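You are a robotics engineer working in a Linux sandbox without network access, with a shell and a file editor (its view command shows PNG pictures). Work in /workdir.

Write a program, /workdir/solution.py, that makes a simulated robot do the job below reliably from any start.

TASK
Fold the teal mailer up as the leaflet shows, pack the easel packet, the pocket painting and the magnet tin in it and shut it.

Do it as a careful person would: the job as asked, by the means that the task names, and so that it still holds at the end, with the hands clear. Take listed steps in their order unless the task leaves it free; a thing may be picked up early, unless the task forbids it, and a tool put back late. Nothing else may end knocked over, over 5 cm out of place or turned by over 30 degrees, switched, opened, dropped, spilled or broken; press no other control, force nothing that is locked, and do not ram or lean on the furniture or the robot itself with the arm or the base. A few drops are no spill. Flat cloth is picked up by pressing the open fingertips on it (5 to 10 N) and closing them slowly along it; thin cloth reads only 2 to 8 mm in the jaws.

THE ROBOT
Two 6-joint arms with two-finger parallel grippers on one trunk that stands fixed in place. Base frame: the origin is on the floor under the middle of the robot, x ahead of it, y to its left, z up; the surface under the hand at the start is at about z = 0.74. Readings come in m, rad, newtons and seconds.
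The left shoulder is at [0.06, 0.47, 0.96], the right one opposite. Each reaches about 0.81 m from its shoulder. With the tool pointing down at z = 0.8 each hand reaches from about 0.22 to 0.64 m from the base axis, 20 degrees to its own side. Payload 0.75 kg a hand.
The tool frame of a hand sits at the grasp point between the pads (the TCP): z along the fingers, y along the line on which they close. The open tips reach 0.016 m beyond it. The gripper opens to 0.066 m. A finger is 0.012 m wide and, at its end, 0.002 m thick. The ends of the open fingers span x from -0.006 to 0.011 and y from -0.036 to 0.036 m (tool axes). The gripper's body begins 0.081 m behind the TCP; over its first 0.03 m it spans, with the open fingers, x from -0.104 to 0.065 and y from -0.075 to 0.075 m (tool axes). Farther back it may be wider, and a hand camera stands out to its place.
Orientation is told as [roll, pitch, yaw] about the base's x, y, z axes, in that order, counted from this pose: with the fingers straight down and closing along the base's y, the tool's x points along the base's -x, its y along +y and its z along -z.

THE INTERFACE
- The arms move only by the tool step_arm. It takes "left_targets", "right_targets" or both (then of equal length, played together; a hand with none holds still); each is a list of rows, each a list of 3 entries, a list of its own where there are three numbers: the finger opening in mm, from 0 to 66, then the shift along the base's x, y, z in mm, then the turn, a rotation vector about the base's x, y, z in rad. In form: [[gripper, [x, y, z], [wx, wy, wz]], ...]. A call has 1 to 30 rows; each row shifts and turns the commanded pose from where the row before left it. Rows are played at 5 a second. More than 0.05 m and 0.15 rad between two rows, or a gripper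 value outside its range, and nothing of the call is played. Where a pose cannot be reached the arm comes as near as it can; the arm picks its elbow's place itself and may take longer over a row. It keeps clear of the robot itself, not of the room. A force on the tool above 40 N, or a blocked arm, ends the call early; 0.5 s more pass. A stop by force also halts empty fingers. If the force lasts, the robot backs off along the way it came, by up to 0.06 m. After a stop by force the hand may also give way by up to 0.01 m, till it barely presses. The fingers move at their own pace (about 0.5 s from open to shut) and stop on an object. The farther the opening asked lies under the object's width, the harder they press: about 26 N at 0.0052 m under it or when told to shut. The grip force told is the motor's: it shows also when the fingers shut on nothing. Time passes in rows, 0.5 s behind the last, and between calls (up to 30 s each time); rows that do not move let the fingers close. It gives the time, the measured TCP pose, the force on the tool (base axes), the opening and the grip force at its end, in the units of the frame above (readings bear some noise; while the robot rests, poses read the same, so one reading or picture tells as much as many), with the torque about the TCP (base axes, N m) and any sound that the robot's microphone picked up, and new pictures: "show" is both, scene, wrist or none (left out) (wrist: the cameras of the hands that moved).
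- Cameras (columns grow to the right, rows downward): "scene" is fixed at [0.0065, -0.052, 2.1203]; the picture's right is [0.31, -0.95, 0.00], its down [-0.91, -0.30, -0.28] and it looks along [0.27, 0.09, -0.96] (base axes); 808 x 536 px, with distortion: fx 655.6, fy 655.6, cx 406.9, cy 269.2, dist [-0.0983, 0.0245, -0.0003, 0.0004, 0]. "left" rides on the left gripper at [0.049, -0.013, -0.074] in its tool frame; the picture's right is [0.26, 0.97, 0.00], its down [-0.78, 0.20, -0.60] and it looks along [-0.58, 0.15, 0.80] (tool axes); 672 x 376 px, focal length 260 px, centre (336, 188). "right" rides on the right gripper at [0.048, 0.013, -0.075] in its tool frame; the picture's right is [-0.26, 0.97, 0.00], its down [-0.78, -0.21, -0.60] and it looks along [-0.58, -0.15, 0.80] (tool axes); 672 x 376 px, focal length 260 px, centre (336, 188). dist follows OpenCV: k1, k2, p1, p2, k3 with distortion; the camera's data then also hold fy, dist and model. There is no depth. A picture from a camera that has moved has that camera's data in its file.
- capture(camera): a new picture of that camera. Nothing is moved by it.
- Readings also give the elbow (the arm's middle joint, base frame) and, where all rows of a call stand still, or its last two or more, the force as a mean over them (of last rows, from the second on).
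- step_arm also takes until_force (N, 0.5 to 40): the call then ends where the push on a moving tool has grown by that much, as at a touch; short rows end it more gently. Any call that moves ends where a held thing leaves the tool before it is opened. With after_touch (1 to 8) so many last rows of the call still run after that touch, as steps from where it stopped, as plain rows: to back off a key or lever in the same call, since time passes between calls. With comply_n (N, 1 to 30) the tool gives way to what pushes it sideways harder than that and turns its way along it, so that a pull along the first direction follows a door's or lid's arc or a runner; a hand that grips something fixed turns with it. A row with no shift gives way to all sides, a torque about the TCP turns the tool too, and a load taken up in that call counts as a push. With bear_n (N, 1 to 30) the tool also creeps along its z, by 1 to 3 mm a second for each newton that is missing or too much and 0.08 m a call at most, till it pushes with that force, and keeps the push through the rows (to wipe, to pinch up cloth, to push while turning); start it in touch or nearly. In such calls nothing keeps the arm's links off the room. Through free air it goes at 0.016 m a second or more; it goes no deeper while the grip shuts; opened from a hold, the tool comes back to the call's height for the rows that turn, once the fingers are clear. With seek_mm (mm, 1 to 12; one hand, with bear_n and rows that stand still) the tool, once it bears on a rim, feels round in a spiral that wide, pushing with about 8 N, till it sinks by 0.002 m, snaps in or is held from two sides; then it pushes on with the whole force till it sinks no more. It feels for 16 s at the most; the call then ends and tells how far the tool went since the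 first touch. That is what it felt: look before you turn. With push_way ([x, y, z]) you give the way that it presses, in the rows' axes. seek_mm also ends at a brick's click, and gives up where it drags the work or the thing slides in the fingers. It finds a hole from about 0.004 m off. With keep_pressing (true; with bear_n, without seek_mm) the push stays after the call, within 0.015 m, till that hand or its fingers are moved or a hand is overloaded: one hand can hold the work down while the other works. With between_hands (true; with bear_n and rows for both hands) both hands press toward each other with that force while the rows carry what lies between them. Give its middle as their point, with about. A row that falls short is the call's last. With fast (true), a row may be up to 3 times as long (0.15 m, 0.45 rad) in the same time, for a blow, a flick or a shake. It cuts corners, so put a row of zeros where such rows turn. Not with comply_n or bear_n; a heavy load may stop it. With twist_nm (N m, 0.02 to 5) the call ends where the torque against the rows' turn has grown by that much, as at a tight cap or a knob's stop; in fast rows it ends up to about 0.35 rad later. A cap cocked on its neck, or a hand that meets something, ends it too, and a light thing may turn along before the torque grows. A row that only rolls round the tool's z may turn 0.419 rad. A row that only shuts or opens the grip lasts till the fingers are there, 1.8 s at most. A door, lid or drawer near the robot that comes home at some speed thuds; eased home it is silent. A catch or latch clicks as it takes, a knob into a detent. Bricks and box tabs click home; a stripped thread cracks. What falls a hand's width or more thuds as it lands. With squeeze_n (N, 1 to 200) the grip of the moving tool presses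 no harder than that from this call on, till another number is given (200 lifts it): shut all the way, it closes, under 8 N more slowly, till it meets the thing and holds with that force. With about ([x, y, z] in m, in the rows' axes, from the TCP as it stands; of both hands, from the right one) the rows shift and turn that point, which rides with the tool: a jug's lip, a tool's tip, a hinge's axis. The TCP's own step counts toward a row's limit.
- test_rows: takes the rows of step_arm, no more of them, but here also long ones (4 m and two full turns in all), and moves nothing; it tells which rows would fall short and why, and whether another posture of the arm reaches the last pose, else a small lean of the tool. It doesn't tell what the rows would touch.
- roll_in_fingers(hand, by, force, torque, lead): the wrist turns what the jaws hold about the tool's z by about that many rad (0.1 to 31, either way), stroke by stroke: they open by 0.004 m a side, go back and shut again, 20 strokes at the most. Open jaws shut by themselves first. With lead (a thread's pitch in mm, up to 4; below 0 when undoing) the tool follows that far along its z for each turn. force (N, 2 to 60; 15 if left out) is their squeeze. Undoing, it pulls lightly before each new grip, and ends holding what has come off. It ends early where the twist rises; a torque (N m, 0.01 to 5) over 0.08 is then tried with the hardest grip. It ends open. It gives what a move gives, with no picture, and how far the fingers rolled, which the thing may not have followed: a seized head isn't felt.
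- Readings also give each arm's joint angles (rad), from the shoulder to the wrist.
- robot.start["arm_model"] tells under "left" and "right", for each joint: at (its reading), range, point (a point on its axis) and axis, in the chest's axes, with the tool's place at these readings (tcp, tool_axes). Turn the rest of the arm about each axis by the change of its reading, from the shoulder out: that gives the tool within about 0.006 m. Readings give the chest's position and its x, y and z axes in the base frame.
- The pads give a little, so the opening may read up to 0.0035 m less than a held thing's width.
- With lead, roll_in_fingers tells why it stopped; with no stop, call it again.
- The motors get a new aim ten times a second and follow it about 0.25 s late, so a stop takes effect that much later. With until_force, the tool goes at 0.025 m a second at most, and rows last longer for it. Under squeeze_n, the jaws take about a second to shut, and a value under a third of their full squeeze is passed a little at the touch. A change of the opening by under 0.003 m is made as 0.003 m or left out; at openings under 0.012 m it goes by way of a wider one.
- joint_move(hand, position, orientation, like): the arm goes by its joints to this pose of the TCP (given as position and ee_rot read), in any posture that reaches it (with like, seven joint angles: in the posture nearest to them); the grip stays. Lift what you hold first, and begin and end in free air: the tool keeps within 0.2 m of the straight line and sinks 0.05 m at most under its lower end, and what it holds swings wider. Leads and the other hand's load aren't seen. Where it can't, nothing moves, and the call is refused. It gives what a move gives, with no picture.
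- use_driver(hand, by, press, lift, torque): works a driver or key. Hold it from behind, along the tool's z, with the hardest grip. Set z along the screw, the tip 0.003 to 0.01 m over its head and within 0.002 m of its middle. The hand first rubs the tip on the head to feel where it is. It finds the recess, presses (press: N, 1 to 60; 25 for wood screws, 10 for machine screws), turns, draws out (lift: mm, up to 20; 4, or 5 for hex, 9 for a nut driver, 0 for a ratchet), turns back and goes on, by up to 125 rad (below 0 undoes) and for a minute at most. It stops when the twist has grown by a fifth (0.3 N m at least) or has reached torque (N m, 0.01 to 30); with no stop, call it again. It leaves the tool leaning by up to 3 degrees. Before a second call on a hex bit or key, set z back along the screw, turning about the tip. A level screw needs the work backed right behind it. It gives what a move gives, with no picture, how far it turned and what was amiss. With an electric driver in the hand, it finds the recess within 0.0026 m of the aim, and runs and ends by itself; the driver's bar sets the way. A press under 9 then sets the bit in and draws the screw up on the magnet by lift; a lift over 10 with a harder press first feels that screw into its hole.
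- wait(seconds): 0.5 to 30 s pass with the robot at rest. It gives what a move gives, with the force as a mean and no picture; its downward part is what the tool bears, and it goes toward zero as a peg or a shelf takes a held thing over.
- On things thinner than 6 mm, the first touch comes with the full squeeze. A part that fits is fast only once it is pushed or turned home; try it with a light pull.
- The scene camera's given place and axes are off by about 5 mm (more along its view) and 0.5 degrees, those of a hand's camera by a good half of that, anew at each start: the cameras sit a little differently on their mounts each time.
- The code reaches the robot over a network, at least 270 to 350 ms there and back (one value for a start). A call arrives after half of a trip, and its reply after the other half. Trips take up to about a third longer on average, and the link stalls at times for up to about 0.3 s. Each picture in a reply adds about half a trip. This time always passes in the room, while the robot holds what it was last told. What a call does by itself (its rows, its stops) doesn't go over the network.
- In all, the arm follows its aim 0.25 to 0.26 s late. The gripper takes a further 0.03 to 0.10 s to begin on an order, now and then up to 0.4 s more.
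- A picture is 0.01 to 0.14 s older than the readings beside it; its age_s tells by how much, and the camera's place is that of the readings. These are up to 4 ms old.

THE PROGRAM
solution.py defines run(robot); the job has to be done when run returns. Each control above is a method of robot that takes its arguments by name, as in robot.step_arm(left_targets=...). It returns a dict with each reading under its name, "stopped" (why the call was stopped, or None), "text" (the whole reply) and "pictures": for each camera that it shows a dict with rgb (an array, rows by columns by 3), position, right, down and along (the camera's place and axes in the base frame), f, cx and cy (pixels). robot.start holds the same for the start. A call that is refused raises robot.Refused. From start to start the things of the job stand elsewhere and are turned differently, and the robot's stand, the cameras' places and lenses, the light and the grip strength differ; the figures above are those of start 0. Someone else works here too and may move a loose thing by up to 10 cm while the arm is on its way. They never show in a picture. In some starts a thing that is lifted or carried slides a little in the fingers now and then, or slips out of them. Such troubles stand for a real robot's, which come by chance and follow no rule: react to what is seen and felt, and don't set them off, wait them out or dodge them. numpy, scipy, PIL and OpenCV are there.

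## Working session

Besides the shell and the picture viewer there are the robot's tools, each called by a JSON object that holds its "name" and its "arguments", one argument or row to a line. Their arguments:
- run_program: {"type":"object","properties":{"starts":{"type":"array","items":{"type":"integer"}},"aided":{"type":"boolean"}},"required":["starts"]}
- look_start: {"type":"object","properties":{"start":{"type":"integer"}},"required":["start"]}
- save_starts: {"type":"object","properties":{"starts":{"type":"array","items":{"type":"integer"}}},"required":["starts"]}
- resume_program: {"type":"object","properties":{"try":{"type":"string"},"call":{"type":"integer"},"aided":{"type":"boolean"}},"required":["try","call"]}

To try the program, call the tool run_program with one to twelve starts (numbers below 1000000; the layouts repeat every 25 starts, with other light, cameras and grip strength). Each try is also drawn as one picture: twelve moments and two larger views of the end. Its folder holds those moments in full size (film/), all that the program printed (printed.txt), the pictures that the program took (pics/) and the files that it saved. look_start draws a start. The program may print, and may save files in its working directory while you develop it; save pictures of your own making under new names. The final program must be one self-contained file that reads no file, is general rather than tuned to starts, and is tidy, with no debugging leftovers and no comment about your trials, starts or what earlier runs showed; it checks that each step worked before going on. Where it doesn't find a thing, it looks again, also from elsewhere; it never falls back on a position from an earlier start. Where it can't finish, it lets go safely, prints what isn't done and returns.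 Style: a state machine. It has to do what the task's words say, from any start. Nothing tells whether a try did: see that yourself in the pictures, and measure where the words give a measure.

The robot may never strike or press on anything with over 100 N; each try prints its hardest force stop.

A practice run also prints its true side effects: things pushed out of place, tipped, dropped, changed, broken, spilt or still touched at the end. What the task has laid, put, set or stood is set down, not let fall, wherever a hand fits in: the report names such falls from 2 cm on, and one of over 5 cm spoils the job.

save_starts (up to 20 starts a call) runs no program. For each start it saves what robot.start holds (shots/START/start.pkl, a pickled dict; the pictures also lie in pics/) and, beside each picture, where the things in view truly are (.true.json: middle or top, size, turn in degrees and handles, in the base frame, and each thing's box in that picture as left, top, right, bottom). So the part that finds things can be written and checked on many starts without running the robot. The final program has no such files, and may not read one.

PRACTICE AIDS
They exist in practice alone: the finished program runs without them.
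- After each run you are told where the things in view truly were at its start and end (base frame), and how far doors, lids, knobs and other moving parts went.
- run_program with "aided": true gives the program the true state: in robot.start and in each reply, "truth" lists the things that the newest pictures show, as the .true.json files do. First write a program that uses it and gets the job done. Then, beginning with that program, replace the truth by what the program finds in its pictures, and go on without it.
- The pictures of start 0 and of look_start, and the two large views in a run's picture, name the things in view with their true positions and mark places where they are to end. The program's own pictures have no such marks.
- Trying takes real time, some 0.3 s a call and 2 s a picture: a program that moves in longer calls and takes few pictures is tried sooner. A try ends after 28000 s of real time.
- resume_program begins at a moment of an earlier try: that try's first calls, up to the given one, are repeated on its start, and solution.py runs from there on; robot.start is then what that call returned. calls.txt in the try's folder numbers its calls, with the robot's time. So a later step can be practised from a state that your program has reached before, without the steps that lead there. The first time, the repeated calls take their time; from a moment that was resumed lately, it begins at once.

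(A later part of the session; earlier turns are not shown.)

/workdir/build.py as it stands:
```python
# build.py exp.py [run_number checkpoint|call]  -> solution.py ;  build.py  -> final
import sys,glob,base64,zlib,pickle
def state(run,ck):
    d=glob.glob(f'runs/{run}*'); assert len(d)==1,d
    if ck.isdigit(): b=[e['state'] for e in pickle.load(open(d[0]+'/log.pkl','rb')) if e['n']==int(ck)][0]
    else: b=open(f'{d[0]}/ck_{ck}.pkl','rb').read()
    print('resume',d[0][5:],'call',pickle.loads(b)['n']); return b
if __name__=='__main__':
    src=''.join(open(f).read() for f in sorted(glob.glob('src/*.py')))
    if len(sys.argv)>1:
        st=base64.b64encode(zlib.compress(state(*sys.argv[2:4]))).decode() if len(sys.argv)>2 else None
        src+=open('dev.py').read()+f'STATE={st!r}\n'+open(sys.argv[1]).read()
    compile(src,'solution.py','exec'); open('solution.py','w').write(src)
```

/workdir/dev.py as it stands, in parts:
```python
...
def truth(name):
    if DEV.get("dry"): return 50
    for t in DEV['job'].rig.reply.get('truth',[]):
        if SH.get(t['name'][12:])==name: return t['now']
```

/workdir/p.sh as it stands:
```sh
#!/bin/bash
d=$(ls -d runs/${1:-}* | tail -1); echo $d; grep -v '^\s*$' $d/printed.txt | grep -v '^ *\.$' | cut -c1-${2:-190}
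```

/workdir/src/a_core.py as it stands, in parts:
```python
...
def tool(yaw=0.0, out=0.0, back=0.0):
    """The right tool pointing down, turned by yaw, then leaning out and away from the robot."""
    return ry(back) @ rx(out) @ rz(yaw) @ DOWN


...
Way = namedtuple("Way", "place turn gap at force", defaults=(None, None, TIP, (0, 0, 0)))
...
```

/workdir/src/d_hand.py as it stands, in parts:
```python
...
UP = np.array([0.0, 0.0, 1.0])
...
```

{"name": "resume_program", "arguments": {
  "try": "039_start22",
  "call": 157,
  "aided": true
}}

```text
start 22: the program ran to its end; ended at 416 s after 5 calls; force stops 0; side effects: order box left back ear is still touched; picture: runs/041_start22/film.png
truly, at the start (base frame, m): teal mailer middle [0.333, -0.018, 0.75], turned -90.0 degrees; easel packet middle [0.39, -0.38, 0.757], turned 93.0 degrees; teal mailer inside top [0.337, -0.018, 0.752], turned -90.0 degrees; pocket painting middle [0.419, 0.272, 0.757], turned -141.0 degrees; magnet tin middle [0.556, 0.252, 0.757], turned -159.0 degrees; teal mailer right wall top middle [0.334, -0.179, 0.75], turned to -0.0 degrees (shut 90.0, open 0.0); teal mailer right outer wall middle [0.334, -0.141, 0.75], turned to 0.0 degrees (shut 90.0, open 0.0); teal mailer right inner wall middle [0.335, -0.216, 0.75], turned to -0.0 degrees (shut 90.0, open 0.0); teal mailer right back ear middle [0.421, -0.126, 0.75], turned to 0.0 degrees (shut 90.0, open 0.0); teal mailer right front ear middle [0.247, -0.128, 0.75], turned to -0.0 degrees (shut 90.0, open 0.0); teal mailer right lid wing middle [0.509, -0.119, 0.75], turned to 0.0 degrees (shut 90.0, open 0.0); teal mailer back wall middle [0.422, -0.017, 0.75], turned to -0.0 degrees (shut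 90.0, open 0.0); packing board middle [0.413, -0.017, 0.744], turned -90.0 degrees; teal mailer left inner wall middle [0.331, 0.18, 0.75], turned to -0.0 degrees (shut 90.0, open 0.0); teal mailer left wall top middle [0.332, 0.143, 0.75], turned to -0.0 degrees (shut 90.0, open 0.0); teal mailer left outer wall middle [0.332, 0.105, 0.75], turned to 0.0 degrees (shut 90.0, open 0.0)
truly, at the end (base frame, m): teal mailer middle [0.367, -0.006, 0.75], turned -86.0 degrees; easel packet middle [0.391, -0.38, 0.757], turned 93.0 degrees; teal mailer inside top [0.371, -0.006, 0.752], turned -86.0 degrees; pocket painting middle [0.419, 0.271, 0.757], turned -141.0 degrees; magnet tin middle [0.556, 0.252, 0.757], turned -159.0 degrees; teal mailer right outer wall middle [0.373, -0.094, 0.785], turned to 89.9 degrees (shut 90.0, open 0.0); teal mailer right inner wall middle [0.372, -0.087, 0.788], turned to 109.5 degrees (shut 90.0, open 0.0); teal mailer left back ear middle [0.391, 0.086, 0.783], turned to 78.1 degrees (shut 90.0, open 0.0); teal mailer right back ear middle [0.402, -0.089, 0.783], turned to 89.5 degrees (shut 90.0, open 0.0); teal mailer right wall top middle [0.372, -0.091, 0.821], turned to 69.3 degrees (shut 90.0, open 0.0); teal mailer left front ear middle [0.329, 0.074, 0.785], turned to 96.5 degrees (shut 90.0, open 0.0); teal mailer left lid wing middle [0.412, 0.1, 0.872], turned to 0.0 degrees (shut 90.0, open 0.0); teal mailer left outer wall middle [0.359, 0.117, 0.751], turned to 0.2 degrees (shut 90.0, open 0.0); teal mailer left wall top middle [0.356, 0.154, 0.751], turned to 0.0 degrees (shut 90.0, open 0.0); teal mailer front wall middle [0.311, -0.01, 0.785], turned to 86.5 degrees (shut 90.0, open 0.0); teal mailer back wall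 middle [0.42, -0.003, 0.785], turned to 91.1 degrees (shut 90.0, open 0.0)
truly, parts that move: teal mailer right wall top turns from 90 (shut) to 0 (open) degrees: -0 at the start, -0 to 98.9 on the way, 69.3 at the end; teal mailer right outer wall turns from 90 (shut) to 0 (open) degrees: 0 at the start, 0 to 90.4 on the way, 89.9 at the end; teal mailer right inner wall turns from 90 (shut) to 0 (open) degrees: -0 at the start, -0 to 110.4 on the way, 109.5 at the end; teal mailer right back ear turns from 90 (shut) to 0 (open) degrees: 0 at the start, 0 to 93.2 on the way, 89.5 at the end; teal mailer right front ear turns from 90 (shut) to 0 (open) degrees: -0 at the start, -0 to 94 on the way, 89.5 at the end; teal mailer right lid wing turns from 90 (shut) to 0 (open) degrees: 0 at the start, 0 to 0 on the way, 0 at the end; teal mailer back wall turns from 90 (shut) to 0 (open) degrees: -0 at the start, -0 to 91.1 on the way, 91.1 at the end; teal mailer left inner wall turns from 90 (shut) to 0 (open) degrees: -0 at the start, -0 to -0 on the way, -0 at the end
158 t410 r(-9,-84,15) e(1,0,0) F(6,8,3) g8.3 | M(367,-6)y4 RFe=90 RO=90 RI=110 LBe=78 RT=70 RBe=90 LFe=97 F=86  
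69.7 110.4
159 t411 r(-9,-84,15) e(1,0,0) F(6,9,8) g8.3 | M(367,-6)y4  
69.7 110.4
160 t412 r(-9,-84,15) e(1,0,0) F(6,9,9) g8.3 | M(367,-6)y4  
69.8 110.3
161 t414 r(-9,-84,15) e(1,0,0) F(5,6,6) g8.3 | M(367,-6)y4  
69.8 110.3
162 t415 r(-13,-89,12) e(-3,-5,-3) F(0,0,-2) g40.3 | M(367,-6)y4  
69.3 109.5
                                                                                                                                                                                                                                                                                                                                                                                                                                                                                                                                                                                                                                                                                                                                                                                                                                                                                                                                                                                                                                                                                                                                                                                                                                                                                                                                                                                                                                                                                                                                                                                                                                                                                                                                                                                                                                                                                                                                                                                                                                                                                .
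```

```bash
cd /workdir && ./p.sh
```

```text
runs/041_start22
158 t410 r(-9,-84,15) e(1,0,0) F(6,8,3) g8.3 | M(367,-6)y4 RFe=90 RO=90 RI=110 LBe=78 RT=70 RBe=90 LFe=97 F=86  
69.7 110.4
159 t411 r(-9,-84,15) e(1,0,0) F(6,9,8) g8.3 | M(367,-6)y4  
69.7 110.4
160 t412 r(-9,-84,15) e(1,0,0) F(6,9,9) g8.3 | M(367,-6)y4  
69.8 110.3
161 t414 r(-9,-84,15) e(1,0,0) F(5,6,6) g8.3 | M(367,-6)y4  
69.8 110.3
162 t415 r(-13,-89,12) e(-3,-5,-3) F(0,0,-2) g40.3 | M(367,-6)y4  
69.3 109.5
```

```bash
cd /workdir && cat > e.py <<'E'
def experiment(job,L,R):
    T=tool(180,0,-8)
    def go(*w,**k):
        try: R.go(*w,**k)
        except Trouble: pass
        print(truth('RT'),truth('RI'),job.rig.reply['right_gripper_force'])
    go(Way((-10,-84.5,15),T,0),Way(None),Way(None),Way(None),speed=2,squeeze_n=5)
    go(Way((-10,-84.5,7),T,0,force=-5*UP),speed=2)
    go(Way(None,gap=25)); go(Way((-10,-84.5,35)))
    go(Way(None,gap=0),squeeze_n=9)
    go(Way((-10,-84.5,15),T,0,force=-8*UP),speed=2)
    go(Way(None,gap=30),squeeze_n=200,show='wrist')
E
python build.py e.py 039 156
```

```text
resume 039_start22 call 156
```

{"name": "resume_program", "arguments": {
  "try": "039_start22",
  "call": 156,
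  "aided": true
}}

```text
start 22: the program ran to its end; ended at 419 s after 7 calls; force stops 0; side effects: order box left back ear is still touched; order box right inner is still touched; picture: runs/042_start22/film.png
truly, at the start (base frame, m): teal mailer middle [0.333, -0.018, 0.75], turned -90.0 degrees; easel packet middle [0.39, -0.38, 0.757], turned 93.0 degrees; teal mailer inside top [0.337, -0.018, 0.752], turned -90.0 degrees; pocket painting middle [0.419, 0.272, 0.757], turned -141.0 degrees; magnet tin middle [0.556, 0.252, 0.757], turned -159.0 degrees; teal mailer right wall top middle [0.334, -0.179, 0.75], turned to -0.0 degrees (shut 90.0, open 0.0); teal mailer right outer wall middle [0.334, -0.141, 0.75], turned to 0.0 degrees (shut 90.0, open 0.0); teal mailer right inner wall middle [0.335, -0.216, 0.75], turned to -0.0 degrees (shut 90.0, open 0.0); teal mailer right back ear middle [0.421, -0.126, 0.75], turned to 0.0 degrees (shut 90.0, open 0.0); teal mailer right front ear middle [0.247, -0.128, 0.75], turned to -0.0 degrees (shut 90.0, open 0.0); teal mailer right lid wing middle [0.509, -0.119, 0.75], turned to 0.0 degrees (shut 90.0, open 0.0); teal mailer back wall middle [0.422, -0.017, 0.75], turned to -0.0 degrees (shut 90.0, open 0.0); packing board middle [0.413, -0.017, 0.744], turned -90.0 degrees; teal mailer left inner wall middle [0.331, 0.18, 0.75], turned to -0.0 degrees (shut 90.0, open 0.0); teal mailer left wall top middle [0.332, 0.143, 0.75], turned to -0.0 degrees (shut 90.0, open 0.0); teal mailer left outer wall middle [0.332, 0.105, 0.75], turned to 0.0 degrees (shut 90.0, open 0.0)
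truly, at the end (base frame, m): teal mailer middle [0.367, -0.007, 0.75], turned -86.0 degrees; easel packet middle [0.391, -0.38, 0.757], turned 93.0 degrees; teal mailer inside top [0.371, -0.007, 0.752], turned -86.0 degrees; pocket painting middle [0.419, 0.271, 0.757], turned -141.0 degrees; magnet tin middle [0.556, 0.252, 0.757], turned -159.0 degrees; teal mailer right outer wall middle [0.373, -0.095, 0.785], turned to 89.5 degrees (shut 90.0, open 0.0); teal mailer right inner wall middle [0.373, -0.085, 0.788], turned to 101.2 degrees (shut 90.0, open 0.0); teal mailer left back ear middle [0.391, 0.085, 0.783], turned to 77.6 degrees (shut 90.0, open 0.0); teal mailer right back ear middle [0.402, -0.09, 0.783], turned to 89.5 degrees (shut 90.0, open 0.0); teal mailer right wall top middle [0.373, -0.092, 0.821], turned to 72.3 degrees (shut 90.0, open 0.0); teal mailer left front ear middle [0.329, 0.073, 0.785], turned to 96.6 degrees (shut 90.0, open 0.0); teal mailer left lid wing middle [0.412, 0.099, 0.872], turned to 0.0 degrees (shut 90.0, open 0.0); teal mailer left outer wall middle [0.358, 0.116, 0.751], turned to 0.5 degrees (shut 90.0, open 0.0); teal mailer front wall middle [0.311, -0.011, 0.785], turned to 86.5 degrees (shut 90.0, open 0.0); teal mailer left wall top middle [0.356, 0.153, 0.751], turned to 0.0 degrees (shut 90.0, open 0.0); teal mailer back wall middle [0.42, -0.003, 0.785], turned to 91.1 degrees (shut 90.0, open 0.0)
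truly, parts that move: teal mailer right wall top turns from 90 (shut) to 0 (open) degrees: -0 at the start, -0 to 98.9 on the way, 72.3 at the end; teal mailer right outer wall turns from 90 (shut) to 0 (open) degrees: 0 at the start, 0 to 90.4 on the way, 89.5 at the end; teal mailer right inner wall turns from 90 (shut) to 0 (open) degrees: -0 at the start, -0 to 101.2 on the way, 101.2 at the end; teal mailer right back ear turns from 90 (shut) to 0 (open) degrees: 0 at the start, 0 to 93.2 on the way, 89.5 at the end; teal mailer right front ear turns from 90 (shut) to 0 (open) degrees: -0 at the start, -0 to 94 on the way, 89.8 at the end; teal mailer right lid wing turns from 90 (shut) to 0 (open) degrees: 0 at the start, 0 to 0 on the way, 0 at the end; teal mailer back wall turns from 90 (shut) to 0 (open) degrees: -0 at the start, -0 to 91.1 on the way, 91.1 at the end; teal mailer left inner wall turns from 90 (shut) to 0 (open) degrees: -0 at the start, -0 to -0 on the way, -0 at the end
7
158 t410 r(-11,-80,10) e(-1,4,3) F(0,2,13) g17.2 | M(367,-6)y4 RI=99 RT=73  
73.4 99.4 6.8
159 t412 r(-12,-83,5) e(-2,2,-2) F(0,2,4) g25.4 | M(367,-6)y4  
73.2 99.5 1.1
160 t413 r(-12,-83,35) e(-2,1,0) F(0,1,-2) g25.1 | M(367,-7)y4  
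73.2 99.6 0.1
161 t415 r(-12,-83,36) e(-2,1,1) F(-1,0,0) g13.5 | M(367,-7)y4  
72.7 100.4 7.7
162 t418 r(-9,-82,19) e(1,2,4) F(-1,0,16) g15.4 | M(367,-7)y4 RI=101  
72.5 101.0 10.3
163 t419 r(-14,-88,7) e(-4,-3,-8) F(-1,0,1) g30.2 | M(367,-7)y4  
72.3 101.2 0.1
                                                                                                                                                                                                                                                                                                                                                                                                                                                                                                                                                                                                                                                                                                                                                                                                                                                                                                                                                                                                                                                                                                                                                                                                                                                                                                                                                                                                                                                                                                                                                                                                                                                                                                                                                                                                                                                                                                                                                                                                                                                                                .
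```

```bash
cd /workdir && ./p.sh
```

```text
runs/042_start22
157 t408 r(-10,-80,15) e(0,4,0) F(4,9,0) g18.1 | M(367,-6)y4 RFe=90 RO=89 RI=96 LBe=78 RT=75 RBe=90 LFe=97 F=86  
75.4 96.0 2.7
158 t410 r(-11,-80,10) e(-1,4,3) F(0,2,13) g17.2 | M(367,-6)y4 RI=99 RT=73  
73.4 99.4 6.8
159 t412 r(-12,-83,5) e(-2,2,-2) F(0,2,4) g25.4 | M(367,-6)y4  
73.2 99.5 1.1
160 t413 r(-12,-83,35) e(-2,1,0) F(0,1,-2) g25.1 | M(367,-7)y4  
73.2 99.6 0.1
161 t415 r(-12,-83,36) e(-2,1,1) F(-1,0,0) g13.5 | M(367,-7)y4  
72.7 100.4 7.7
162 t418 r(-9,-82,19) e(1,2,4) F(-1,0,16) g15.4 | M(367,-7)y4 RI=101  
72.5 101.0 10.3
163 t419 r(-14,-88,7) e(-4,-3,-8) F(-1,0,1) g30.2 | M(367,-7)y4  
72.3 101.2 0.1
```

```bash
cd /workdir && wc -l src/*.py *.py && cat src/a_core.py
```

```text
   260 src/a_core.py
    63 src/b_mailer.py
   306 src/c_vision.py
   110 src/d_hand.py
   131 src/e_steps.py
    33 src/g_job.py
    13 build.py
    59 dev.py
    54 dry.py
    12 e.py
    69 fit0.py
    30 fit1.py
    39 fit2.py
    24 fit3.py
    26 fit4.py
    19 gen.py
    28 kin.py
    34 lib0.py
    45 lib1.py
    12 mont.py
    32 off.py
   285 old_job.py
     9 ov.py
    15 pv.py
     9 sel.py
   975 solution.py
    13 t.py
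    10 t2.py
    18 t3.py
     9 t4.py
     5 t5.py
  2747 total
"""Fold the teal mailer, pack three things into it and shut it.

Lengths are in mm, crease and tool angles in degrees, joint angles in rad.
The mailer's frame has its origin on the board under the middle of the floor
panel, x towards the lid, y to the left and z up.
"""
from collections import namedtuple

import cv2
import numpy as np
from scipy.optimize import least_squares
from scipy.spatial.transform import Rotation

LEFT, RIGHT = 1, -1
NAME = {LEFT: "left", RIGHT: "right"}


class Trouble(Exception):
    """A step did not work out."""


# ---------------------------------------------------------------- geometry

def skew(v):
    return np.array([[0.0, -v[2], v[1]], [v[2], 0.0, -v[0]], [-v[1], v[0], 0.0]])


def spin(vector):
    """The rotation matrix of a rotation vector."""
    return cv2.Rodrigues(np.asarray(vector, float))[0]


def spin_of(matrix):
    """The rotation vector of a rotation matrix."""
    return Rotation.from_matrix(matrix).as_rotvec()


def rx(angle):
    return spin([np.radians(angle), 0, 0])


def ry(angle):
    return spin([0, np.radians(angle), 0])


def rz(angle):
    return spin([0, 0, np.radians(angle)])


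def sin(angle):
    return np.sin(np.radians(angle))


def cos(angle):
    return np.cos(np.radians(angle))


def unit(v):
    return v / (np.linalg.norm(v, axis=-1, keepdims=True) + 1e-12)


def frame(rotation=np.eye(3), origin=(0, 0, 0)):
    pose = np.eye(4)
    pose[:3, :3], pose[:3, 3] = rotation, origin
    return pose


def inverse(pose):
    return frame(pose[:3, :3].T, -pose[:3, :3].T @ pose[:3, 3])


def carry(pose, points):
    return np.asarray(points, float) @ pose[:3, :3].T + pose[:3, 3]


def nudge(six):
    """A small motion: three shifts in mm and a rotation vector in degrees."""
    return frame(spin(np.radians(six[3:])), six[:3])


def nudge_of(pose):
    return np.r_[pose[:3, 3], np.degrees(spin_of(pose[:3, :3]))]


def yaw_of(pose):
    return np.degrees(np.arctan2(pose[1, 0], pose[0, 0]))


DOWN = np.diag([-1.0, 1.0, -1.0])


def tool(yaw=0.0, out=0.0, back=0.0):
    """The right tool pointing down, turned by yaw, then leaning out and away from the robot."""
    return ry(back) @ rx(out) @ rz(yaw) @ DOWN


# -------------------------------------------------------------------- arms

TIP = (3.0, 0.0, 16.0)
OPEN = 66.0

# A place for the tool's point `at`, the tool's turn, the finger gap and the force to exert.
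Way = namedtuple("Way", "place turn gap at force", defaults=(None, None, TIP, (0, 0, 0)))


class Arm:
    """Kinematics of one arm, with its calibration and the state of its command."""

    JOINTS = [0, 1, 3, 4, 5, 6]
    PLAY = np.radians([0.2, 0.78, 0.6, 0.24, 0.2, 0.38])
    SAG = np.radians([0.0, 0.15, 0.17, 1.3, 0.4, 0.0])
    STIFFNESS = np.array([66.0, 300.0, 250.0, 40.0, 75.0, 14.0])

    def __init__(self, side, start):
        self.side, self.name = side, NAME[side]
        model = start["arm_model"][self.name]
        chest = np.array(start["chest position"]) * 1000
        self.axes = unit(np.array(model["axis"])[self.JOINTS])
        self.points = np.array(model["point"])[self.JOINTS] * 1000 + chest
        self.zero = np.array(model["at"])[self.JOINTS]
        self.range = np.array(model["range"])[self.JOINTS]
        self.end = frame(spin(spin_of(np.array(model["tool_axes"]).T)), np.array(model["tcp"]) * 1000 + chest)
        self.errors = np.zeros(18)
        self.read(start)
        self.aimed = self.q.copy()
        self.command = self.chain(self.q - self.sag(self.q))[0]
        self.slack = np.zeros(6)
        self.load = np.zeros(3)
        self.gap_aimed = OPEN

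    def read(self, reply):
        turn = Rotation.from_euler("xyz", reply[self.name + "_ee_rot"]).as_matrix() @ DOWN
        self.reading = frame(turn, np.array(reply[self.name + "_position"]) * 1000)
        self.q = self.solve(self.reading, np.array(reply[self.name + "_joint angles"])[self.JOINTS])[0]
        self.gap = reply[self.name + "_finger_gap"] * 1000
        self.force = np.array(reply[self.name + "_force"])

    def chain(self, q):
        """The tool's pose as the motors tell it, and a point and the axis of each joint."""
        turn, shift, points, axes = np.eye(3), np.zeros(3), [], []
        for point, axis, angle in zip(self.points, self.axes, q - self.zero):
            points.append(turn @ point + shift)
            axes.append(turn @ axis)
            turn = turn @ spin(axis * angle)
            shift = points[-1] - turn @ point
        return frame(turn, shift) @ self.end, np.array(points), np.array(axes)

    def solve(self, pose, q):
        """The joint angles near q for a pose, and by how much they miss it."""
        for _ in range(25):
            now, points, axes = self.chain(q)
            miss = np.r_[pose[:3, 3] - now[:3, 3], 200 * spin_of(pose[:3, :3] @ now[:3, :3].T)]
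            if np.linalg.norm(miss) < 0.02:
                break
            jac = np.r_[np.cross(axes, now[:3, 3] - points).T, 200 * axes.T]
            step = np.linalg.solve(jac.T @ jac + 9 * np.eye(6), jac.T @ miss)
            q = q + step * min(1.0, 0.4 / (abs(step).max() + 1e-9))
        return q, np.linalg.norm(miss)

    def sag(self, q):
        """How far the links' weight pulls each joint off its command."""
        pose, p, axes = self.chain(q)
        masses = [(1, 0.79, 0.3 * p[1] + 0.7 * p[2]), (2, 0.32, (p[2] + p[3]) / 2), (3, 0.41, (p[3] + p[4]) / 2),
                  (4, 0.115, (p[4] + p[5]) / 2), (5, 0.59, carry(pose, (-24, 0, -91)))]
        torque = np.zeros(6)
        for last, mass, centre in masses:
            lever = (centre - p[:last + 1]) * mass * 0.00981
            torque[:last + 1] += axes[:last + 1, 1] * lever[:, 0] - axes[:last + 1, 0] * lever[:, 1]
        return torque * self.SAG

    def stand(self, errors):
        foot = frame(origin=self.points[1])
        return foot @ nudge(errors[6:12]) @ inverse(foot)

    def true_pose(self, q=None, errors=None):
        errors = self.errors if errors is None else errors
        return self.stand(errors) @ self.chain((self.q if q is None else q) + np.radians(errors[:6]))[0]

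    def joints_for(self, pose, q):
        q, miss = self.solve(inverse(self.stand(self.errors)) @ pose, q + np.radians(self.errors[:6]))
        q = q - np.radians(self.errors[:6])
        if miss > 0.5 or q[2] < 0.42 or (q < self.range[:, 0] + 0.03).any() or (q > self.range[:, 1] - 0.03).any():
            raise Trouble(f"a pose is out of the {self.name} arm's reach")
        return q

    def course(self, ways, speed):
        """Cut ways into steps: (joint angles, finger gap, force, the point that exerts it)."""
        steps, q, gap, load = [], self.aimed, self.gap_aimed, self.load
        pose = self.true_pose(q)
        for way in ways:
            at, turn = np.array(way.at, float), pose[:3, :3]
            begin = carry(pose, at)
            shift = np.zeros(3) if way.place is None else way.place - begin
            swing = np.zeros(3) if way.turn is None else spin_of(way.turn @ turn.T)
            gap = gap if way.gap is None else way.gap
            count = int(max(np.linalg.norm(shift) / speed, np.linalg.norm(swing) / 0.115)) + 1
            for part in np.arange(1, count + 1) / count:
                now = spin(swing * part) @ turn
                pose = frame(now, begin + shift * part - now @ at)
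                q = self.joints_for(pose, q)
                steps.append((q, gap, load + (way.force - load) * part, at))
            load = np.array(way.force, float)
        return steps

    def row(self, q, gap, load, at):
        """The row for one step, led ahead of the joints' friction, sag and give."""
        self.slack = np.clip(self.slack + (q - self.aimed) / 0.001, -1, 1)
        pose, points, axes = self.chain(q)
        give = np.cross(axes, carry(pose, at) - points) @ load / 1000 / self.STIFFNESS
        command = self.chain(q - self.sag(q) + self.slack * self.PLAY + give)[0]
        shift = command[:3, 3] - self.command[:3, 3]
        swing = spin_of(command[:3, :3] @ self.command[:3, :3].T)
        shift *= min(1.0, 49.5 / (np.linalg.norm(shift) + 1e-9))
        swing *= min(1.0, 0.149 / (np.linalg.norm(swing) + 1e-9))
        self.command = frame(spin(swing) @ self.command[:3, :3], self.command[:3, 3] + shift)
        self.aimed, self.gap_aimed, self.load = q, gap, load
        return [float(gap), shift.tolist(), swing.tolist()]


class Rig:
    """Both arms, moved along ways that are given in the base frame."""

    def __init__(self, robot):
        self.robot, self.reply = robot, robot.start
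        self.arms = {side: Arm(side, robot.start) for side in NAME}

    def call(self, control, **arguments):
        try:
            self.reply = getattr(self.robot, control)(**arguments)
        except self.robot.Refused as refusal:
            raise Trouble(f"{control} was refused: {refusal}")
        for arm in self.arms.values():
            arm.read(self.reply)
        return self.reply

    def jump(self, side, pose):
        """Go to a pose by the joints; after this the commanded pose is known exactly."""
        arm = self.arms[side]
        arm.aimed = arm.q
        q = arm.course([Way(pose[:3, 3], pose[:3, :3], at=(0, 0, 0))], 40)[-1][0]
        command = arm.chain(q - arm.sag(q))[0]
        arm.command, arm.aimed, arm.slack, arm.load = command, q, np.zeros(6), np.zeros(3)
        self.call("joint_move", hand=arm.name, position=(command[:3, 3] / 1000).tolist(),
                  orientation=Rotation.from_matrix(command[:3, :3] @ DOWN).as_euler("xyz").tolist(),
                  like=np.insert(q, 2, 0.0).tolist())

    def move(self, ways, speed=32.0, show="none", **options):
        """Play the ways of one hand or of both, given as {side: [Way, ...]}."""
        courses = {side: self.arms[side].course(ways[side], speed) for side in ways}
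        length = max(map(len, courses.values()))
        for first in range(0, length, 30):
            span = range(first, min(first + 30, length))
            rows = {NAME[side] + "_targets": [self.arms[side].row(*steps[min(i, len(steps) - 1)]) for i in span]
                    for side, steps in courses.items()}
            reply = self.call("step_arm", show=show if span.stop == length else "none", **rows, **options)
            if reply["stopped"] or "out of reach" in reply["text"]:
                for side in ways:
                    self.jump(side, self.arms[side].true_pose())
                raise Trouble(f"a move ended early: {reply['stopped'] or 'out of reach'}")
        return reply
```

```bash
cd /workdir && cat src/b_mailer.py src/d_hand.py
```

```text
# ------------------------------------------------------------------ mailer

BOARD_Z = 748.8
CARD = 2.9
HALF_X, HALF_Y = 54.0, 88.2

Panel = namedtuple("Panel", "parent pivot axis outline")


def mirrored(half):
    """A whole outline from its left half, anticlockwise."""
    half = np.array(half, float)
    return np.r_[half, half[::-1] * [1, -1]]


def cut_panels():
    """The panels of the flat blank, each after the one that it hangs on."""
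    panels = {
        "floor": Panel(None, (0, 0), (0, 1), mirrored([(54, 88.2), (-54, 88.2)])),
        "front": Panel("floor", (-54, 0), (0, 1), mirrored([(-54, 85), (-123, 85), (-123, 11.2), (-115, 8), (-112, 2)])),
        "back": Panel("floor", (54, 0), (0, -1), mirrored([(123, 85), (54, 85)])),
        "lid": Panel("back", (123, 0), (0, -1), mirrored([(228, 77), (123, 77)])),
        "flap": Panel("lid", (228, 0), (0, -1),
                      mirrored([(291.1, 52.3), (287.7, 63.2), (278.4, 70.8), (268.4, 72.6), (228, 72.5)])),
    }
    ear = np.array([(121.2, 85), (119.4, 110.6), (105.2, 135.2), (61, 135.2), (57.2, 131.5), (57.2, 85)])
    wing = [(222, 77), (200.4, 137.4), (170.3, 137.4), (150.3, 121.8), (136.9, 106.9), (129.8, 94.5), (124.9, 77)]
    inner = [(51.3, 164.2), (48.4, 231.8), (38, 231.8), (37, 234.8), (18, 234.8), (17, 231.8)]
    inner += [(-x, y) for x, y in inner[::-1]]
    for side, name in NAME.items():
        for part, parent, pivot, outline in (
                ("front ear", "front", 85, ear[::-1] * [-1, 1]),
                ("back ear", "back", 85, ear),
                ("wing", "lid", 77, wing),
                ("outer", "floor", 88.2, [(55.5, 88.2), (55.5, 157.3), (-55.5, 157.3), (-55.5, 88.2)]),
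                ("top", name + " outer", 157.3, [(51.5, 157.3), (51.3, 164.2), (-51.3, 164.2), (-51.5, 157.3)]),
                ("inner", name + " top", 164.2, inner)):
            outline = (np.array(outline, float) * [1, side])[::side]
            panels[f"{name} {part}"] = Panel(parent, (0, pivot * side), (side, 0), outline)
    return panels


PANELS = cut_panels()
BLANK = mirrored([
    (291.1, 52.3), (287.7, 63.2), (278.4, 70.8), (268.4, 72.6), (228, 72.5), (228, 77), (222, 77.3), (200.4, 137.4),
    (170.3, 137.4), (150.3, 121.8), (136.9, 106.9), (129.8, 94.5), (124.9, 77.3), (123, 77), (123, 85), (121.1, 85.1),
    (119.4, 110.6), (105.2, 135.2), (61, 135.2), (55.5, 131.5), (55.5, 160), (51.5, 160), (48.4, 231.8), (38, 231.8),
    (37, 234.8), (18, 234.8), (17, 231.8), (-17, 231.8), (-18, 234.8), (-37, 234.8), (-38, 231.8), (-48.4, 231.8),
    (-51.5, 160), (-55.5, 160), (-55.5, 131.5), (-61, 135.2), (-105.2, 135.2), (-119.4, 110.6), (-121.1, 85.1),
    (-123, 85), (-123, 11.2), (-115, 8), (-112, 2)])


def panel_poses(pose, angles):
    """Where the flat blank's coordinates of each panel lie when the creases have these angles."""
    poses = {"floor": pose}
    for name, panel in PANELS.items():
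        if panel.parent:
            pivot = np.array([*panel.pivot, CARD / 2])
            turn = spin(np.array([*panel.axis, 0]) * np.radians(angles[name]))
            poses[name] = poses[panel.parent] @ frame(turn, pivot - turn @ pivot)
    return poses


# ------------------------------------------------------------------- hands

MIRROR = np.diag([1.0, -1.0, 1.0])
TCP = (0.0, 0.0, 0.0)
UP = np.array([0.0, 0.0, 1.0])
READY = Way((-70, -150, 135), tool(0, 15, 8), OPEN)


def placed(way, side, pose=np.eye(4)):
    """A way that is written for the right hand in some frame, for either hand in the base frame."""
    mirror = MIRROR if side == LEFT else np.eye(3)
    turn = pose[:3, :3] @ mirror
    return Way(None if way.place is None else turn @ way.place + pose[:3, 3],
               None if way.turn is None else turn @ way.turn @ mirror, way.gap, mirror @ way.at, turn @ way.force)


def moved(way, shift):
    return way._replace(place=np.add(way.place, shift))


def span(first, last, step=9.0):
    return np.linspace(first, last, int(abs(last - first) / step) + 2)


class Mailer:
    """What is known of the mailer: its pose and its crease angles."""

    def __init__(self):
        self.pose = None
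        self.angles = dict.fromkeys(CREASES, 0.0)


class Hand:
    """One hand at work on the mailer. All ways are written for the right hand; the left one mirrors them."""

    def __init__(self, rig, mailer, side):
        self.rig, self.mailer, self.side, self.arm = rig, mailer, side, rig.arms[side]

    @property
    def other(self):
        return Hand(self.rig, self.mailer, -self.side)

    def part(self, name):
        return name if name in PANELS else f"{NAME[self.side]} {name.replace('_', ' ')}"

    def angle(self, name):
        return self.mailer.angles[self.part(name)]

    def on(self, name, point, **changed):
        """Where a point of the flat blank lies on its panel, with some crease angles changed."""
        angles = {**self.mailer.angles, **{self.part(key): angle for key, angle in changed.items()}}
        flip = np.array([1, -self.side, 1])
        return carry(panel_poses(np.eye(4), angles)[self.part(name)], flip * point) * flip

    def where(self, at=TIP):
        flip = np.array([1, -self.side, 1])
        return carry(inverse(self.mailer.pose) @ self.arm.true_pose(), flip * at) * flip

    def go(self, *ways, **options):
        return self.rig.move({self.side: [placed(way, self.side, self.mailer.pose) for way in ways]}, **options)

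    def pause(self, seconds):
        self.rig.call("wait", seconds=seconds)

    def view(self):
        if self.arm.name not in self.rig.reply["pictures"]:
            self.go(Way(None, force=self.arm.load), show="wrist")
        return View(self.rig.reply["pictures"][self.arm.name], self.arm)

    def look(self, *ways, pose=4.0, **guesses):
        """Go along ways and update the mailer's state from there; guesses hold (angle, doubt) for creases that moved."""
        self.go(*ways, show="wrist")
        doubts = {**dict.fromkeys(CREASES, 2.0), "pose": pose}
        for name, (angle, doubt) in guesses.items():
            self.mailer.angles[self.part(name)], doubts[self.part(name)] = angle, doubt
        self.mailer.pose, self.mailer.angles, doubts = track([self.view()], self.mailer.pose, self.mailer.angles, doubts)
        return doubts

    def hold(self, x, y, turn, gap, force=15.0):
        """Press the floor panel onto the board with both fingertips."""
        way = Way((x, y, CARD), turn, gap)
        self.go(moved(way, (0, 0, max(20, self.where()[2] - 30))), moved(way, (0, 0, 20)))
        self.go(way, way._replace(force=-force / 2 * UP), way._replace(force=-force * UP), speed=8)

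    def rise(self, height=110.0):
        self.go(Way((*self.where()[:2], height)), speed=20)

    def withdraw(self):
        self.rise()
        self.go(READY)

    def lift_edge(self, name, edge, turn, last):
        """Raise a flat panel a little by pressing one fingertip against its edge, and let go of it."""
        edge, axis = np.array([*edge, 1.0]), np.array([*PANELS[name if name in PANELS else "right " + name.replace("_", " ")].axis, 0])
        inward, corner = np.cross(axis, UP), (3, -15, 16)
        way = Way(self.on(name, edge, **{name: 0}), turn, 30, corner)
        self.go(moved(way, 30 * UP - 8 * inward), moved(way, 15 * UP - 8 * inward))
        self.go(moved(way, -8 * inward), moved(way, -8 * inward)._replace(force=-3 * UP), speed=6)
        self.go(*[way._replace(force=push * inward - 3 * UP) for push in (2, 5, 8)], way._replace(force=8 * inward), speed=3)
        shift = inward * np.clip((self.where(corner) - way.place) @ inward, -3, 3)
        arc = []
        for angle in span(0, last, 2.5):
            tilt = spin(axis * np.radians(np.interp(angle, [10, last], [0, last - 30])))
            arc.append(Way(self.on(name, edge, **{name: angle}) + shift, tilt @ turn, 30, corner,
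                           8 * spin(axis * np.radians(angle)) @ inward))
        self.go(*arc, speed=6)
        self.pause(1)
        self.go(Way(arc[-1].place - 22 * inward, turn, 30, corner), speed=8)
```

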